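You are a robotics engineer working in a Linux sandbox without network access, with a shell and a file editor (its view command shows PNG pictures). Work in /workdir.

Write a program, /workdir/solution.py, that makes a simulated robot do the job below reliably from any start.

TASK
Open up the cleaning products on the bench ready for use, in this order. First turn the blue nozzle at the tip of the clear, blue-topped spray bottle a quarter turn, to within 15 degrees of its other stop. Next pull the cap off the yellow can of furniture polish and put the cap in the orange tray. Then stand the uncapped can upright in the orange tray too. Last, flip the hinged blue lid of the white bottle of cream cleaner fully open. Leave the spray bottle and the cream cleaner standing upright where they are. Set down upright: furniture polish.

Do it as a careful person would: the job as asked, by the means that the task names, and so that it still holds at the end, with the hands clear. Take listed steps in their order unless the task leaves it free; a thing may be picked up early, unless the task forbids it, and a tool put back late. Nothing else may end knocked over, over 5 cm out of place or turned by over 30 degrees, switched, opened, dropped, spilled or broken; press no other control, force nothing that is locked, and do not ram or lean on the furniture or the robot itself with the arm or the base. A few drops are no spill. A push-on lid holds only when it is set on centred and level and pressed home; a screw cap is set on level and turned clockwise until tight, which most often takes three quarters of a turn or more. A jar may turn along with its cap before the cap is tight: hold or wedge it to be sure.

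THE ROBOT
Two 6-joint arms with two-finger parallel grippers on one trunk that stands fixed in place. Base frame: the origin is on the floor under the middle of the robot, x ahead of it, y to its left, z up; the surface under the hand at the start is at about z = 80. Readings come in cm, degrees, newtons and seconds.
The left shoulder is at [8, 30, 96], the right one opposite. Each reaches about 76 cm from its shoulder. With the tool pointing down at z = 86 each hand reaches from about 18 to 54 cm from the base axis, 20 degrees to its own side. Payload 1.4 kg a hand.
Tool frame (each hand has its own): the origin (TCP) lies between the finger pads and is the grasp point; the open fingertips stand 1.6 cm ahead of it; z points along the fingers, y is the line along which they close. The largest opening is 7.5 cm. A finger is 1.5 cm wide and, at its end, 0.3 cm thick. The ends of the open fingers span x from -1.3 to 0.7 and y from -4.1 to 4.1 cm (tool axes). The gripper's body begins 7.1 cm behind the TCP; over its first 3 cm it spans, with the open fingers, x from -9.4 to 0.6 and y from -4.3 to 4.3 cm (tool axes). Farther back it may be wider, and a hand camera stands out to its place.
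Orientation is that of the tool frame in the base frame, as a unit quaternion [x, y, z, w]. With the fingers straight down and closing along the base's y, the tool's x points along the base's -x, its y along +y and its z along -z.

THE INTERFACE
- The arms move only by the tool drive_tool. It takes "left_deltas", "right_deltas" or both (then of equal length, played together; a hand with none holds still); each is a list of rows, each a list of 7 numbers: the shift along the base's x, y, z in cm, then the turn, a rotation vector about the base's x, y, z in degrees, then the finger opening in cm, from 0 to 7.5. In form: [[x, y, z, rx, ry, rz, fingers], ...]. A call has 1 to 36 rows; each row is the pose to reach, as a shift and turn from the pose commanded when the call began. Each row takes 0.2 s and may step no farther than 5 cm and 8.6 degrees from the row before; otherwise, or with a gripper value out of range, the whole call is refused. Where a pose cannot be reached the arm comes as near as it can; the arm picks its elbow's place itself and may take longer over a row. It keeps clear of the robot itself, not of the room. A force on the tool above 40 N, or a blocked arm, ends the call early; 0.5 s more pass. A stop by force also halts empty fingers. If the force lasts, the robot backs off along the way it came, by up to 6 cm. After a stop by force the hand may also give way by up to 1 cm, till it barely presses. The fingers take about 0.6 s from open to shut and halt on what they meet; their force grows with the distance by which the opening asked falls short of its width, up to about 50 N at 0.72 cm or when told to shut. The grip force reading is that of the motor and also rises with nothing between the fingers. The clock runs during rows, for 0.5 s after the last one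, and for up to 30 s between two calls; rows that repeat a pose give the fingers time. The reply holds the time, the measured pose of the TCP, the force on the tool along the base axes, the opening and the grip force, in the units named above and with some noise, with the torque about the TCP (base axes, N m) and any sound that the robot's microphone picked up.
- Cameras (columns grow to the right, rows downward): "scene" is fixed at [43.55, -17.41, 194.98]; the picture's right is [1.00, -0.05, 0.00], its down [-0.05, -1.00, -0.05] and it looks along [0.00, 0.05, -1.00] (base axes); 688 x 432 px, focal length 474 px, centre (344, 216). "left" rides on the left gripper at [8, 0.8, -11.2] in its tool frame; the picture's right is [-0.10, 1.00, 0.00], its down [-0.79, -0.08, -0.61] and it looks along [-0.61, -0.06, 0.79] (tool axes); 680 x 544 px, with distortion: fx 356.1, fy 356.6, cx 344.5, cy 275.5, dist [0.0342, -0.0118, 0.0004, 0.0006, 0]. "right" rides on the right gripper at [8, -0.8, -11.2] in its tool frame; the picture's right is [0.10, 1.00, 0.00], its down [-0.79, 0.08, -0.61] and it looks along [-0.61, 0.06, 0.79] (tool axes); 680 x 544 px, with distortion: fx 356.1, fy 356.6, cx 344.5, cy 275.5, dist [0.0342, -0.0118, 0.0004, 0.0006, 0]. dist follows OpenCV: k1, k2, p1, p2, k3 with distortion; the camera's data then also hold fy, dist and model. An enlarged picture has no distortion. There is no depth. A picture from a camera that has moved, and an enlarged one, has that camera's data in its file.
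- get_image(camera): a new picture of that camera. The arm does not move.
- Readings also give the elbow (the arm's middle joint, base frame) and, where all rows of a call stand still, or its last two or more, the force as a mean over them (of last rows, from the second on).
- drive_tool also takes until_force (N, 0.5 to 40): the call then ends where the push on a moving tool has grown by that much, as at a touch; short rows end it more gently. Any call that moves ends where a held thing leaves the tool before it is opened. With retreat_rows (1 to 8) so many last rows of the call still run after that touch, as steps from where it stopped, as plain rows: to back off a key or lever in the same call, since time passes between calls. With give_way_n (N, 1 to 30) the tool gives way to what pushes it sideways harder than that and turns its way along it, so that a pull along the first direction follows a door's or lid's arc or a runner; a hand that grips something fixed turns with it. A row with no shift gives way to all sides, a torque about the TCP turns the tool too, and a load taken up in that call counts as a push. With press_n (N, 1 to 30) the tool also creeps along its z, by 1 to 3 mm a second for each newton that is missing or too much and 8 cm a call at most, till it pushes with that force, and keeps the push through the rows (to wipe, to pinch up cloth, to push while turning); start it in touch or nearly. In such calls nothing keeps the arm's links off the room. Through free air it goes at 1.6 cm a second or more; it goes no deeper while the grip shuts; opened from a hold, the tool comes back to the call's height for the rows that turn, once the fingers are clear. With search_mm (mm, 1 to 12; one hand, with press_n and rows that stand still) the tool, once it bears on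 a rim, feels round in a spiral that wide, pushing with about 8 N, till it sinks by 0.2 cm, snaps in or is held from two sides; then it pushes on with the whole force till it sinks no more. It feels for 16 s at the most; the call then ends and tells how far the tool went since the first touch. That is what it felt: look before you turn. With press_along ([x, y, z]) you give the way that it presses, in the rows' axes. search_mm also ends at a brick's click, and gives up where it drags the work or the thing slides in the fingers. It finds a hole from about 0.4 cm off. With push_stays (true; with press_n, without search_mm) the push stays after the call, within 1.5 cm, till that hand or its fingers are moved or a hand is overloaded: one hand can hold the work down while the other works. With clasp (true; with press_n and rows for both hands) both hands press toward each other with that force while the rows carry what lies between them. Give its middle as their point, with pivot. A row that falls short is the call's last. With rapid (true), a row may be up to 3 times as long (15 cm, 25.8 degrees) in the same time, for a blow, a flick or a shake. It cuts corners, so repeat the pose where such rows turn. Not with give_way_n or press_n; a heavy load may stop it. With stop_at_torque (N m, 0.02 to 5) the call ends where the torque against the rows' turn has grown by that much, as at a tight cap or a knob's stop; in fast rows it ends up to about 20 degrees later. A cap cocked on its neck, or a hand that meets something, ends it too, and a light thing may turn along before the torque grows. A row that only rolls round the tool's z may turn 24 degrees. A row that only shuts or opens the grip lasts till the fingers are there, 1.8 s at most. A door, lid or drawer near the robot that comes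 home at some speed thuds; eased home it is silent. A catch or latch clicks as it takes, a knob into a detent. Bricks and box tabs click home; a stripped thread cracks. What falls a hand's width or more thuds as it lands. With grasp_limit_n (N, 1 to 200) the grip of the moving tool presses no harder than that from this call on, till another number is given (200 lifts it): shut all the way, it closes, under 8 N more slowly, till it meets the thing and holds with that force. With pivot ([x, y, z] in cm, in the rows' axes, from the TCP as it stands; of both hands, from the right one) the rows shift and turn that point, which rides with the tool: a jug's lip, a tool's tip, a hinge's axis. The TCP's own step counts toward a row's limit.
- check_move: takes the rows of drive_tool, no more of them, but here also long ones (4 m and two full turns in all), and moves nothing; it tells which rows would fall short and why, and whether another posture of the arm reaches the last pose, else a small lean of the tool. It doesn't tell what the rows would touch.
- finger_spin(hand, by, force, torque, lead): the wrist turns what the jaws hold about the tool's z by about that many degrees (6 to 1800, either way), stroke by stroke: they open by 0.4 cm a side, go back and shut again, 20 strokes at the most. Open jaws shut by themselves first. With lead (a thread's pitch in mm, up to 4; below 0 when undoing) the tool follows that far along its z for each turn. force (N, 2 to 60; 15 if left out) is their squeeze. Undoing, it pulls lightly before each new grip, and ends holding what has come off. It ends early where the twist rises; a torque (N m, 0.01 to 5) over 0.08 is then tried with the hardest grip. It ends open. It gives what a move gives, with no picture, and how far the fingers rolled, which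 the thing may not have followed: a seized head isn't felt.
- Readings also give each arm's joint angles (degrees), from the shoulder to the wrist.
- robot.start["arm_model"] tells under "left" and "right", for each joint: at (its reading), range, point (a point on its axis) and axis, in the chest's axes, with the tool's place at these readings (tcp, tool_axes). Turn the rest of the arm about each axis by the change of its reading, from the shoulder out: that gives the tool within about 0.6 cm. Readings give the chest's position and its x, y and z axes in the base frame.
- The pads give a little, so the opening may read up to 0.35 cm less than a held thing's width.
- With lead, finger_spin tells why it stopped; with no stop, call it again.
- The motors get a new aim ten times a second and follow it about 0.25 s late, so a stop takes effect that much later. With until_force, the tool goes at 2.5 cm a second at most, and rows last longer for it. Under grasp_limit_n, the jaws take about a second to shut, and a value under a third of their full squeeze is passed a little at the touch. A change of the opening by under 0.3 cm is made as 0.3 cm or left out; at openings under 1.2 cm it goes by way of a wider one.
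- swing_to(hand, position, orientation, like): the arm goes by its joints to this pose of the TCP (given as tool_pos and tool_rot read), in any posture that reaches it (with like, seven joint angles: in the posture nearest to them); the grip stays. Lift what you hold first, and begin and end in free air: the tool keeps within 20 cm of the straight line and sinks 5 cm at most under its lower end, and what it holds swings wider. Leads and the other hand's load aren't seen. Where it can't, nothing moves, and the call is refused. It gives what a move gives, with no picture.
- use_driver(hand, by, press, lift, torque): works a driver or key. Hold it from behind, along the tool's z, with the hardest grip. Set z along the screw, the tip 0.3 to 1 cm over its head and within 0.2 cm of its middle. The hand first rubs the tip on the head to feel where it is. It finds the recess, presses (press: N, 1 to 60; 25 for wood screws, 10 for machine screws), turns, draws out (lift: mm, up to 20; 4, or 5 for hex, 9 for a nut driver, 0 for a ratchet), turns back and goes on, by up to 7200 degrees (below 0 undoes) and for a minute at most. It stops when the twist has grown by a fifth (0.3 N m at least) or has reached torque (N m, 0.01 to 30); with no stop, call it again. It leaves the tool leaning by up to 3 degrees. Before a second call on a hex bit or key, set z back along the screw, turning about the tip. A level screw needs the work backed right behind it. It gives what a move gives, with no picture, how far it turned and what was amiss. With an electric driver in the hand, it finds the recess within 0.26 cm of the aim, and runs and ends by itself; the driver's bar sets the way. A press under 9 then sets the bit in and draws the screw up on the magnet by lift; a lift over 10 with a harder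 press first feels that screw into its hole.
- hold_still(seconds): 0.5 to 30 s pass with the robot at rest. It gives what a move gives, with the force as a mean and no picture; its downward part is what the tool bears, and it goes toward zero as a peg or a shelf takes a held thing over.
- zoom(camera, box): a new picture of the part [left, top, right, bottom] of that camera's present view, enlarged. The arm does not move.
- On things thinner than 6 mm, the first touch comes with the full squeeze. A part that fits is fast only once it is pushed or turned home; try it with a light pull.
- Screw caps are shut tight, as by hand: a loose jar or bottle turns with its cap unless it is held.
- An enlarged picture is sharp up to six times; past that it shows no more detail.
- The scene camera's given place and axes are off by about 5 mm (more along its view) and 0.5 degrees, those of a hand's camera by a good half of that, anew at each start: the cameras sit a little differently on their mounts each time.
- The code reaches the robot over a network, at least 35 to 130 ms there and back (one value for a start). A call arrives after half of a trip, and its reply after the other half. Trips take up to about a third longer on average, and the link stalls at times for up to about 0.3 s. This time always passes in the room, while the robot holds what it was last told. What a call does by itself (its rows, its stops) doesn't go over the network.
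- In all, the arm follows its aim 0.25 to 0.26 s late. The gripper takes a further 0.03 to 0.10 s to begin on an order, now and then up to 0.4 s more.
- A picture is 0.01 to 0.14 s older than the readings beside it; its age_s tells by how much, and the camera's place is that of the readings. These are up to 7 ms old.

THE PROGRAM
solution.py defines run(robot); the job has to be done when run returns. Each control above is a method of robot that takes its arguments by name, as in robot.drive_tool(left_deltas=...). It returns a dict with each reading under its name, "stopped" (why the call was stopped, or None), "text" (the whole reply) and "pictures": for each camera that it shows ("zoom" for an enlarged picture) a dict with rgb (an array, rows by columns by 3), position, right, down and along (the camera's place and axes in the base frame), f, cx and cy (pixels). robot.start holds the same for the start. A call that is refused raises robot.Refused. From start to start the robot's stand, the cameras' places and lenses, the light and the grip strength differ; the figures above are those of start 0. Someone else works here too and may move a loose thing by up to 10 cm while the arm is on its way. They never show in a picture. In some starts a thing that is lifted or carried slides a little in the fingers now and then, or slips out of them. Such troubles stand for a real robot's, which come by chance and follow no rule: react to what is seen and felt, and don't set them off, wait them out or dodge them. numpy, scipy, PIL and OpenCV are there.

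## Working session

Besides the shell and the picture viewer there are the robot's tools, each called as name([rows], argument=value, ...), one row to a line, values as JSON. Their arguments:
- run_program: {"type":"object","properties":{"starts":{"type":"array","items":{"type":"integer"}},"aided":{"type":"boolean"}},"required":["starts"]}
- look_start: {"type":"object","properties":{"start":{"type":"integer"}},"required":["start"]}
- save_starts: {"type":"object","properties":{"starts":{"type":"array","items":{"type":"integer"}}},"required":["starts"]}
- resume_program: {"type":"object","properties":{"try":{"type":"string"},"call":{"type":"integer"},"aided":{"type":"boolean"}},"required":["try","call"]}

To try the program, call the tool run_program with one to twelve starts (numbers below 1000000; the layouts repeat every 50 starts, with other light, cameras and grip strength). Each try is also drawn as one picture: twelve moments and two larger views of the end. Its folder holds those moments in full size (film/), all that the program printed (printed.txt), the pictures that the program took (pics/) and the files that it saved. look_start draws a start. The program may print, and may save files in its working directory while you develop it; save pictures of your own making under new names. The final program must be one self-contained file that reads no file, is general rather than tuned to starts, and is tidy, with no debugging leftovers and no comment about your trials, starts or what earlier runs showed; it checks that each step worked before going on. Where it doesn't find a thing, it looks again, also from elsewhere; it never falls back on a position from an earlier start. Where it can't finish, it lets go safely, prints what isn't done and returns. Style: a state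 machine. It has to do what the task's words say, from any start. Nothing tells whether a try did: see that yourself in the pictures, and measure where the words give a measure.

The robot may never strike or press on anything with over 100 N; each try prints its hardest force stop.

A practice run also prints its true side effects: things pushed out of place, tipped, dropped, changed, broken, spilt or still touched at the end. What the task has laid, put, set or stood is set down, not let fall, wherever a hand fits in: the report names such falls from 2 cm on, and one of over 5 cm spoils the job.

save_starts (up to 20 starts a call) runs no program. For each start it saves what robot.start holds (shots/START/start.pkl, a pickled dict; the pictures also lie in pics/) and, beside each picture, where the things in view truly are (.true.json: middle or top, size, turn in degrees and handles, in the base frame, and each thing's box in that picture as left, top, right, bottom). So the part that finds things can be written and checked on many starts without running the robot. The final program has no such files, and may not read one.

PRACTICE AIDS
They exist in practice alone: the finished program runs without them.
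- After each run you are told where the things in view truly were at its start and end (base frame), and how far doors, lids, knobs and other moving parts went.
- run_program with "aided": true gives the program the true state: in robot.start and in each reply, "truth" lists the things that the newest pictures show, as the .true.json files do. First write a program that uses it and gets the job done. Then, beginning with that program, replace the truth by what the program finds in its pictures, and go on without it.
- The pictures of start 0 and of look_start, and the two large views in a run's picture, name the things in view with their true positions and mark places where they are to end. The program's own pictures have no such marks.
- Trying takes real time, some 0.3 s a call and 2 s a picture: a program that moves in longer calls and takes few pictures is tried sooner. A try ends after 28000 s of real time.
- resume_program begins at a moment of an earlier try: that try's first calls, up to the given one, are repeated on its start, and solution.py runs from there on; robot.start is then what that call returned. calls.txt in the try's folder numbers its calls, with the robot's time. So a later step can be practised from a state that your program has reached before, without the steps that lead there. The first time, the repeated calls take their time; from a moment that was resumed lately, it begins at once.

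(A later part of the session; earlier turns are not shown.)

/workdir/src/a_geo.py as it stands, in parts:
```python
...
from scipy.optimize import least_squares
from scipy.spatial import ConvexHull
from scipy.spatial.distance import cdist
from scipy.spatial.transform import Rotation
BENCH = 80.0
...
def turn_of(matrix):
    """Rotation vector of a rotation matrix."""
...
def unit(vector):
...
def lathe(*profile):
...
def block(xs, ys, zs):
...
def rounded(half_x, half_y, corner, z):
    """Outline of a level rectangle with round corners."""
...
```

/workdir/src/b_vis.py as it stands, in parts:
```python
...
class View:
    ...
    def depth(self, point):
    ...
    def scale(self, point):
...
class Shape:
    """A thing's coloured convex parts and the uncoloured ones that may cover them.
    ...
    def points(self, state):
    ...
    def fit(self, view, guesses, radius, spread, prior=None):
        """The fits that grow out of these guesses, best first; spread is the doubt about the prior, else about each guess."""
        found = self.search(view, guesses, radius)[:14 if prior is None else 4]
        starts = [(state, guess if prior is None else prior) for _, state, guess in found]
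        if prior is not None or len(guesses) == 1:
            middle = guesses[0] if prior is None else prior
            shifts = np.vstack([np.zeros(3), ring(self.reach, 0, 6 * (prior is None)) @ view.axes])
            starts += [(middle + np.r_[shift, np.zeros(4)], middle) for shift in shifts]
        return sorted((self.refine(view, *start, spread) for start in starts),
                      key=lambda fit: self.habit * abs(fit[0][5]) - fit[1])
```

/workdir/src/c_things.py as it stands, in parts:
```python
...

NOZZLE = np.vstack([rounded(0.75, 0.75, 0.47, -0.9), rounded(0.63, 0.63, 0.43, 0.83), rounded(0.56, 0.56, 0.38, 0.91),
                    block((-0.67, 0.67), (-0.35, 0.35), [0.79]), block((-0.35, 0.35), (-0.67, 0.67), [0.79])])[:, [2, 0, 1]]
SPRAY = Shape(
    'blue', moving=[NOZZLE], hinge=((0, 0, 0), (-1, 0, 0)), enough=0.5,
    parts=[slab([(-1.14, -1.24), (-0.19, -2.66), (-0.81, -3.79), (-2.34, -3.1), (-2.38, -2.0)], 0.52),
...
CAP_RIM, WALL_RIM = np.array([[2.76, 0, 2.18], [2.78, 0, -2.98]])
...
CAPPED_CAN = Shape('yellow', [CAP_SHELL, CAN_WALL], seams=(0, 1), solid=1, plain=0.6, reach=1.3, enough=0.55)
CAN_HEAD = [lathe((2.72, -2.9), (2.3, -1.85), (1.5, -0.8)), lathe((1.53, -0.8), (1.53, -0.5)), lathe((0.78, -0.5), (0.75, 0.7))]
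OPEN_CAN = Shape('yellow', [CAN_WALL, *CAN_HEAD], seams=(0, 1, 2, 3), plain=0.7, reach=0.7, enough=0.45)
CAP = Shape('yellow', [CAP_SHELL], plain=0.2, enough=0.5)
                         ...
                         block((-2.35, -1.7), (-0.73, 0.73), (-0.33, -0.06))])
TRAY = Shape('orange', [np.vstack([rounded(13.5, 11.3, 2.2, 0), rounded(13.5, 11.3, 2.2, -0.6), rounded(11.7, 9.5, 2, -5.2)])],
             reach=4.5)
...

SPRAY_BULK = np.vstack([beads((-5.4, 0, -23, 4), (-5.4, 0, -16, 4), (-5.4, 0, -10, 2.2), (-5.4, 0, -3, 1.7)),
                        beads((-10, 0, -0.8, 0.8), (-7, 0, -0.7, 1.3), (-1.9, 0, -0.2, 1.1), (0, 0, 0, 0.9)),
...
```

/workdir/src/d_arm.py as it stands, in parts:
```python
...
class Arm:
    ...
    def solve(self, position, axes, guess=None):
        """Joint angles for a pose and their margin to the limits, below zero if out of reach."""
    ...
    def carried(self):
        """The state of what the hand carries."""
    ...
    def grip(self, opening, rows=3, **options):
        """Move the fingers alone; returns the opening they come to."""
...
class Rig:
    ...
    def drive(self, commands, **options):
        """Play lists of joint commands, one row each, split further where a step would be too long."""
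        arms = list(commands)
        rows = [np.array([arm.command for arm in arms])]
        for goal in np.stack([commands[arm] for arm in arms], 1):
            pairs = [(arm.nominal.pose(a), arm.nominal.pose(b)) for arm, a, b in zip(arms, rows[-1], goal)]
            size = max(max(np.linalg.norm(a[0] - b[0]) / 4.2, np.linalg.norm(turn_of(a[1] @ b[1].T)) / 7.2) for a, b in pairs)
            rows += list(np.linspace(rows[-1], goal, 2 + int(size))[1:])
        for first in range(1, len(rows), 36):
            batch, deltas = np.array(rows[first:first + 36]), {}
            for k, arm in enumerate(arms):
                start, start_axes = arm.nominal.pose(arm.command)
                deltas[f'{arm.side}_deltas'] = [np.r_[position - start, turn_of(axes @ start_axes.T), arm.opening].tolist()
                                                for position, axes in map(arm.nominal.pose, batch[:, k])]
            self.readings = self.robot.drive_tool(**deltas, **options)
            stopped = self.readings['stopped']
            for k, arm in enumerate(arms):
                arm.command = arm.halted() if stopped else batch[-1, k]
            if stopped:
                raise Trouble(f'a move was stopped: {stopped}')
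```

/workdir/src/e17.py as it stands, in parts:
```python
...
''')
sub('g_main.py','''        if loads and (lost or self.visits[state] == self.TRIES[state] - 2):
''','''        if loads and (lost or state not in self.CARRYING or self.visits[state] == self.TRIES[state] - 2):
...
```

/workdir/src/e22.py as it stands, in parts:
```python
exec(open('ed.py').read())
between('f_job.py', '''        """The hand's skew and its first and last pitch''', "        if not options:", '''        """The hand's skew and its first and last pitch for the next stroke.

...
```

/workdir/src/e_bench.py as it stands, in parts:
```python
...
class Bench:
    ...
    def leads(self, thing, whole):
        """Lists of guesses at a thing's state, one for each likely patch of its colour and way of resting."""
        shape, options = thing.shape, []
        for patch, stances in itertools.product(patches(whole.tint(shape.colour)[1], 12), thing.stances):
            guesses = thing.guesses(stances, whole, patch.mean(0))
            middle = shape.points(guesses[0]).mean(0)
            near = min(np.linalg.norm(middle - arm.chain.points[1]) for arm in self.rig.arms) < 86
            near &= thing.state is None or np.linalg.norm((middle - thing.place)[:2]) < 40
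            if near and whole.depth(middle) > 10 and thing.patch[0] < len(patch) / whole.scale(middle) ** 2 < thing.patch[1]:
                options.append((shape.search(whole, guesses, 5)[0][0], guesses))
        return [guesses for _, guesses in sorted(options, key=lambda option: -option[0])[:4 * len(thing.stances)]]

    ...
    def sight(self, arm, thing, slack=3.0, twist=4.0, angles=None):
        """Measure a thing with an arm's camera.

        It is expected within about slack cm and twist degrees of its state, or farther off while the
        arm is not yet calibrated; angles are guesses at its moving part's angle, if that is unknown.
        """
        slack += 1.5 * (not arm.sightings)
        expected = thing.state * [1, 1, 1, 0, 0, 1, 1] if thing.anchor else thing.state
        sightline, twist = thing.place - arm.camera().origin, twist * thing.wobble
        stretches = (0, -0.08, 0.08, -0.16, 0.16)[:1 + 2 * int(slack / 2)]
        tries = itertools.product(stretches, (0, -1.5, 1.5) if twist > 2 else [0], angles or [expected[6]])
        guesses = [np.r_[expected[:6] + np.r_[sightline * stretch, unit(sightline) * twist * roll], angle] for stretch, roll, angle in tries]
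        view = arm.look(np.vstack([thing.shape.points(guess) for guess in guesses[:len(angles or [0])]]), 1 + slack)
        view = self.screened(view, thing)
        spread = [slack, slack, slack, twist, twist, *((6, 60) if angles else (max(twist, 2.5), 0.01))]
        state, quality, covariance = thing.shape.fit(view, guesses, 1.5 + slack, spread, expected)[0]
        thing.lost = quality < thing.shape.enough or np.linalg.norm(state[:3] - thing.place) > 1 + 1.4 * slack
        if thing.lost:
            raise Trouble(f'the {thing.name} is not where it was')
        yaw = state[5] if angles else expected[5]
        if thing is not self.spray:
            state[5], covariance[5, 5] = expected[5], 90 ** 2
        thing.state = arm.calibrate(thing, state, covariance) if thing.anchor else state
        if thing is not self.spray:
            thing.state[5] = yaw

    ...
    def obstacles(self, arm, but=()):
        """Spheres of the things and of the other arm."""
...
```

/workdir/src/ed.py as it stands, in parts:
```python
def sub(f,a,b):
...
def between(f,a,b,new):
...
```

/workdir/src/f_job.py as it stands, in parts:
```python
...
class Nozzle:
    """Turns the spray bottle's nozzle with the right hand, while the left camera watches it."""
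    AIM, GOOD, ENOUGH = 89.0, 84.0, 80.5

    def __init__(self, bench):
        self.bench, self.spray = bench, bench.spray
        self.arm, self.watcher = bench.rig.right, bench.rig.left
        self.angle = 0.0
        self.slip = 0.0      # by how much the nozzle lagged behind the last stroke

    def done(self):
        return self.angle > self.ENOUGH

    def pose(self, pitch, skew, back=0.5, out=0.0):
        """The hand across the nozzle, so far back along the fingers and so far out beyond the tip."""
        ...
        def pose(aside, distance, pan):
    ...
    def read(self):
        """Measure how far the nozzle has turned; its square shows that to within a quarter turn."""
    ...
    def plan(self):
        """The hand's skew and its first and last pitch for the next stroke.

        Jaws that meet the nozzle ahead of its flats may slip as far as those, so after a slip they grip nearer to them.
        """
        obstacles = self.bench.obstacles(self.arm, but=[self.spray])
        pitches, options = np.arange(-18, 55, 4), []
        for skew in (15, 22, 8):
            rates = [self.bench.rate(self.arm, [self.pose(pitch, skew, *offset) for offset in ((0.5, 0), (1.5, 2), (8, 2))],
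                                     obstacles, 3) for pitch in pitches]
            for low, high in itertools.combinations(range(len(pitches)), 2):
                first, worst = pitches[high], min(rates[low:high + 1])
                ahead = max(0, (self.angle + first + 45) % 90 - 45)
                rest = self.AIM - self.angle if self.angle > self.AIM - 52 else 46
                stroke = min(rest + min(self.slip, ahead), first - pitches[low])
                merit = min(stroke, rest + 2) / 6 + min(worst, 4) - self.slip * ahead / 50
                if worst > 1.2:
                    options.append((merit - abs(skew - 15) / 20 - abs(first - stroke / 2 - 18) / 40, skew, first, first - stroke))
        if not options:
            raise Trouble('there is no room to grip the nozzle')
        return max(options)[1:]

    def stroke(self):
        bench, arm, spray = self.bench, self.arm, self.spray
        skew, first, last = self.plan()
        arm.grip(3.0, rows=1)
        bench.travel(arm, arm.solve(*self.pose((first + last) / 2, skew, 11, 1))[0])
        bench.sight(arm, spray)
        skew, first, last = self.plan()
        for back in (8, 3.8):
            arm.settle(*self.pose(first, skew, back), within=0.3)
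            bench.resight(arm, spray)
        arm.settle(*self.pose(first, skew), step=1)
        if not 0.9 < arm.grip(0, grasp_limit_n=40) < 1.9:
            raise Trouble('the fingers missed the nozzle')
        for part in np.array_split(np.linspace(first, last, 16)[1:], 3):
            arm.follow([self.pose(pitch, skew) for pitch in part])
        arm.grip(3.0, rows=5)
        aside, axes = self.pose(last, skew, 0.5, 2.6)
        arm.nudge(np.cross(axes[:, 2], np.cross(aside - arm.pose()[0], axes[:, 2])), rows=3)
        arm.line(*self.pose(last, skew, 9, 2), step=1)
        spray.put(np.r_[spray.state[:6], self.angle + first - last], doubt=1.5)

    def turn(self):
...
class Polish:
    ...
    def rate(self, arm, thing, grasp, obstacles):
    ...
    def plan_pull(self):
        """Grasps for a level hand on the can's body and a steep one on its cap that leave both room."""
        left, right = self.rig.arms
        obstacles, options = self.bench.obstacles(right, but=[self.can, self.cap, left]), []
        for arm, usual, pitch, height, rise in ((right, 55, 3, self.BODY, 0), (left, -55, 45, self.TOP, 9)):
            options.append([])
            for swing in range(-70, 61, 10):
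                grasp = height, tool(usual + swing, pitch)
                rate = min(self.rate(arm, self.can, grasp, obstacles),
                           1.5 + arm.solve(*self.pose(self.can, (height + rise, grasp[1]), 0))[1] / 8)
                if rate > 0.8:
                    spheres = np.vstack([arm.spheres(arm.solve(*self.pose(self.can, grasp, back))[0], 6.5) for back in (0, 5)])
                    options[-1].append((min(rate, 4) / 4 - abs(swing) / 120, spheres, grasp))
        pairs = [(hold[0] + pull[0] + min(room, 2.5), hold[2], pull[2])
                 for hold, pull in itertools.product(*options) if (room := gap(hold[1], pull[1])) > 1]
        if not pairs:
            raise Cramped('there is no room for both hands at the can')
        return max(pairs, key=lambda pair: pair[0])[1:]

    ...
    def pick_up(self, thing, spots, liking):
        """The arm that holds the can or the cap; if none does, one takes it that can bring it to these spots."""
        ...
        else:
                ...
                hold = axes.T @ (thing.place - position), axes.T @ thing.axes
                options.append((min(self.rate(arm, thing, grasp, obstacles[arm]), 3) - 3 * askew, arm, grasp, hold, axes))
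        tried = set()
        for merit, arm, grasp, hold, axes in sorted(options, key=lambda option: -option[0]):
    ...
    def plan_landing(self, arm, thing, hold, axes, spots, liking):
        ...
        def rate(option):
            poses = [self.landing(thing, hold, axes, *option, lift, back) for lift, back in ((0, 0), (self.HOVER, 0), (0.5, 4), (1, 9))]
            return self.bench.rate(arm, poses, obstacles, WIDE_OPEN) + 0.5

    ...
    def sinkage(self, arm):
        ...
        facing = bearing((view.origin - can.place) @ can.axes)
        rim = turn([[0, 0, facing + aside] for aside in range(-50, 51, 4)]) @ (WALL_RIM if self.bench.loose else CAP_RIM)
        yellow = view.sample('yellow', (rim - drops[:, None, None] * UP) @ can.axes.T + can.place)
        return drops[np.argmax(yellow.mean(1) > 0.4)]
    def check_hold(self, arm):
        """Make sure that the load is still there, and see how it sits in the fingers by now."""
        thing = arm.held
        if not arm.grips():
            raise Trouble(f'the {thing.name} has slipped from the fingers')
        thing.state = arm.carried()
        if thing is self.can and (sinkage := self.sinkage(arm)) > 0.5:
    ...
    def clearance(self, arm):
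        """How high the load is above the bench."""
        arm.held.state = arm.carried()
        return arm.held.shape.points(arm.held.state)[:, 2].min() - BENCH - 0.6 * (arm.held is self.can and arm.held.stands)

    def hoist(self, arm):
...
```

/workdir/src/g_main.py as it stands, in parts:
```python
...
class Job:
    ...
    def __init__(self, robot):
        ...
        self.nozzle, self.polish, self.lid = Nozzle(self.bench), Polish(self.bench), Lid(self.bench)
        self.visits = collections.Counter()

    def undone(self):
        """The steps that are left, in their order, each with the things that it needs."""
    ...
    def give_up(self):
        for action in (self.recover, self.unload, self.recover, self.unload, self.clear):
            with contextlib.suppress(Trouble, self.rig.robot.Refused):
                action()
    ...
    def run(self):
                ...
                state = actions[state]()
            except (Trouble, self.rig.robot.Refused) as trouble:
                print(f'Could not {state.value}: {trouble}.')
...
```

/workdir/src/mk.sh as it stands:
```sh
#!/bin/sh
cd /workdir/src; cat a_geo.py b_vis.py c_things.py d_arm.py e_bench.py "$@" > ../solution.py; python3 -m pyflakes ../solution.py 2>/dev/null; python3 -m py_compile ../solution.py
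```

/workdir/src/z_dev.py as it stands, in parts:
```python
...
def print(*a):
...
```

```bash
cd /workdir/src; cat > e23.py <<'E'
exec(open('ed.py').read())
sub('b_vis.py', '''        """The fits that grow out of these guesses, best first; spread is the doubt about the prior, else about each guess."""
''', '''        """The fits that grow out of these guesses, best first; spread is the doubt about the prior, or each guess."""
''')
between('c_things.py', "NOZZLE = np.vstack(", "SPRAY = Shape(", '''NOZZLE = np.vstack([rounded(0.75, 0.75, 0.47, -0.9), rounded(0.63, 0.63, 0.43, 0.83), rounded(0.56, 0.56, 0.38, 0.91),
                    block((-0.67, 0.67), (-0.35, 0.35), [0.79]),
                    block((-0.35, 0.35), (-0.67, 0.67), [0.79])])[:, [2, 0, 1]]
''')
sub('c_things.py', "lathe((1.53, -0.8), (1.53, -0.5)), lathe((0.78", "lathe((1.53, -0.8), (1.53, -0.5)),\n            lathe((0.78")
between('c_things.py', "TRAY = Shape(", "SPRAY_BULK =", '''TRAY = Shape('orange', reach=4.5, parts=[np.vstack([rounded(13.5, 11.3, 2.2, 0), rounded(13.5, 11.3, 2.2, -0.6),
                                                    rounded(11.7, 9.5, 2, -5.2)])])
TRAY_ENDS = np.vstack([block((12.2, 13.6), (-11.3, 11.3), [0.4]), block([11.5], (-9.5, 9.5), [-5])])
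TRAY_SIDES = np.vstack([block((-13.5, 13.5), (10, 11.4), [0.4]), block((-11.7, 11.7), [9.3], [-5])])
TRAY_WALLS = [wall * [side, side, 1] for wall in (TRAY_ENDS, TRAY_SIDES) for side in (-1, 1)]

''')
sub('c_things.py', 'TRAY_ENDS', 'TRAY_END'); sub('c_things.py', 'TRAY_SIDES', 'TRAY_SIDE')
for f in ('c_things.py', 'd_arm.py'):
    s = open(f).read(); open(f, 'w').write('\n' + s)
sub('d_arm.py', "            size = max(max(np.linalg.norm(a[0] - b[0]) / 4.2, np.linalg.norm(turn_of(a[1] @ b[1].T)) / 7.2) for a, b in pairs)\n",
    "            size = max(max(np.linalg.norm(a[0] - b[0]) / 4.2, np.linalg.norm(turn_of(a[1] @ b[1].T)) / 7.2)\n                       for a, b in pairs)\n")
sub('d_arm.py', """                deltas[f'{arm.side}_deltas'] = [np.r_[position - start, turn_of(axes @ start_axes.T), arm.opening].tolist()
                                                for position, axes in map(arm.nominal.pose, batch[:, k])]
""", """                deltas[f'{arm.side}_deltas'] = [
                    np.r_[position - start, turn_of(axes @ start_axes.T), arm.opening].tolist()
                    for position, axes in map(arm.nominal.pose, batch[:, k])]
""")
sub('e_bench.py', "            if near and whole.depth(middle) > 10 and thing.patch[0] < len(patch) / whole.scale(middle) ** 2 < thing.patch[1]:\n",
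    "            area = len(patch) / whole.scale(middle) ** 2\n            if near and whole.depth(middle) > 10 and thing.patch[0] < area < thing.patch[1]:\n")
sub('e_bench.py', "unit(sightline) * twist * roll], angle] for stretch", "unit(sightline) * twist * roll], angle]\n                   for stretch")
sub('f_job.py', """            rates = [self.bench.rate(self.arm, [self.pose(pitch, skew, *offset) for offset in ((0.5, 0), (1.5, 2), (8, 2))],
                                     obstacles, 3) for pitch in pitches]
""", """            runs = [[self.pose(pitch, skew, *offset) for offset in ((0.5, 0), (1.5, 2), (8, 2))] for pitch in pitches]
            rates = [self.bench.rate(self.arm, poses, obstacles, self.OPENING) for poses in runs]
""")
sub('f_job.py', "    AIM, GOOD, ENOUGH = 89.0, 84.0, 80.5\n", "    AIM, GOOD, ENOUGH = 89.0, 84.0, 80.5\n    OPENING = 3.0      # wider open, the lower finger would touch the trigger\n")
sub('f_job.py', "arm.grip(3.0, rows", "arm.grip(self.OPENING, rows")
sub('f_job.py', """                merit = min(stroke, rest + 2) / 6 + min(worst, 4) - self.slip * ahead / 50
                if worst > 1.2:
                    options.append((merit - abs(skew - 15) / 20 - abs(first - stroke / 2 - 18) / 40, skew, first, first - stroke))
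""", """                merit = min(stroke, rest + 2) / 6 + min(worst, 4)
                cost = self.slip * ahead / 50 + abs(skew - 15) / 20 + abs(first - stroke / 2 - 18) / 40
                if worst > 1.2:
                    options.append((merit - cost, skew, first, first - stroke))
""")
sub('f_job.py', "        Jaws that meet the nozzle ahead of its flats may slip as far as those, so after a slip they grip nearer to them.\n",
    "        Jaws that meet the nozzle ahead of its flats may slip as far as those, so after a slip they grip nearer.\n")
sub('f_job.py', """                    spheres = np.vstack([arm.spheres(arm.solve(*self.pose(self.can, grasp, back))[0], 6.5) for back in (0, 5)])
""", """                    postures = [arm.solve(*self.pose(self.can, grasp, back))[0] for back in (0, 5)]
                    spheres = np.vstack([arm.spheres(joints, 6.5) for joints in postures])
""")
sub('f_job.py', """                options.append((min(self.rate(arm, thing, grasp, obstacles[arm]), 3) - 3 * askew, arm, grasp, hold, axes))
""", """                merit = min(self.rate(arm, thing, grasp, obstacles[arm]), 3) - 3 * askew
                options.append((merit, arm, grasp, hold, axes))
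""")
sub('f_job.py', "*option, lift, back) for lift, back in ((0, 0), (self.HOVER", "*option, lift, back)\n                     for lift, back in ((0, 0), (self.HOVER")
sub('f_job.py', """        rim = turn([[0, 0, facing + aside] for aside in range(-50, 51, 4)]) @ (WALL_RIM if self.bench.loose else CAP_RIM)
""", """        edge = WALL_RIM if self.bench.loose else CAP_RIM
        rim = turn([[0, 0, facing + aside] for aside in range(-50, 51, 4)]) @ edge
""")
sub('f_job.py', """        arm.held.state = arm.carried()
        return arm.held.shape.points(arm.held.state)[:, 2].min() - BENCH - 0.6 * (arm.held is self.can and arm.held.stands)
""", """        thing = arm.held
        thing.state = arm.carried()
        return thing.shape.points(thing.state)[:, 2].min() - BENCH - 0.6 * (thing is self.can and thing.stands)
""")
sub('a_geo.py', "from scipy.spatial import ConvexHull\n", "from scipy.spatial import ConvexHull, QhullError\n")
sub('g_main.py', "        self.visits = collections.Counter()\n", "        self.visits = collections.Counter()\n        self.snags = Trouble, robot.Refused, np.linalg.LinAlgError, QhullError, cv2.error\n")
sub('g_main.py', "contextlib.suppress(Trouble, self.rig.robot.Refused)", "contextlib.suppress(*self.snags)")
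sub('g_main.py', "except (Trouble, self.rig.robot.Refused) as trouble", "except self.snags as trouble")
E
python3 e23.py; ./mk.sh f_job.py g_main.py; cd ..; awk 'length>120{print FNR": "length}' solution.py; python3 -c "
import solution as s; print([w.round(1).min(0).tolist()+w.max(0).tolist() for w in s.TRAY_WALLS])"; grep -n -B3 "^# -----" solution.py | grep -c "^[0-9]*-$"; cp solution.py dev/final_v1.py
```

```text
[[-13.6, -11.3, -5.0, -11.5, 11.3, 0.4], [11.5, -11.3, -5.0, 13.6, 11.3, 0.4], [-13.5, -11.4, -5.0, 13.5, -9.3, 0.4], [-13.5, 9.3, -5.0, 13.5, 11.4, 0.4]]
14
```

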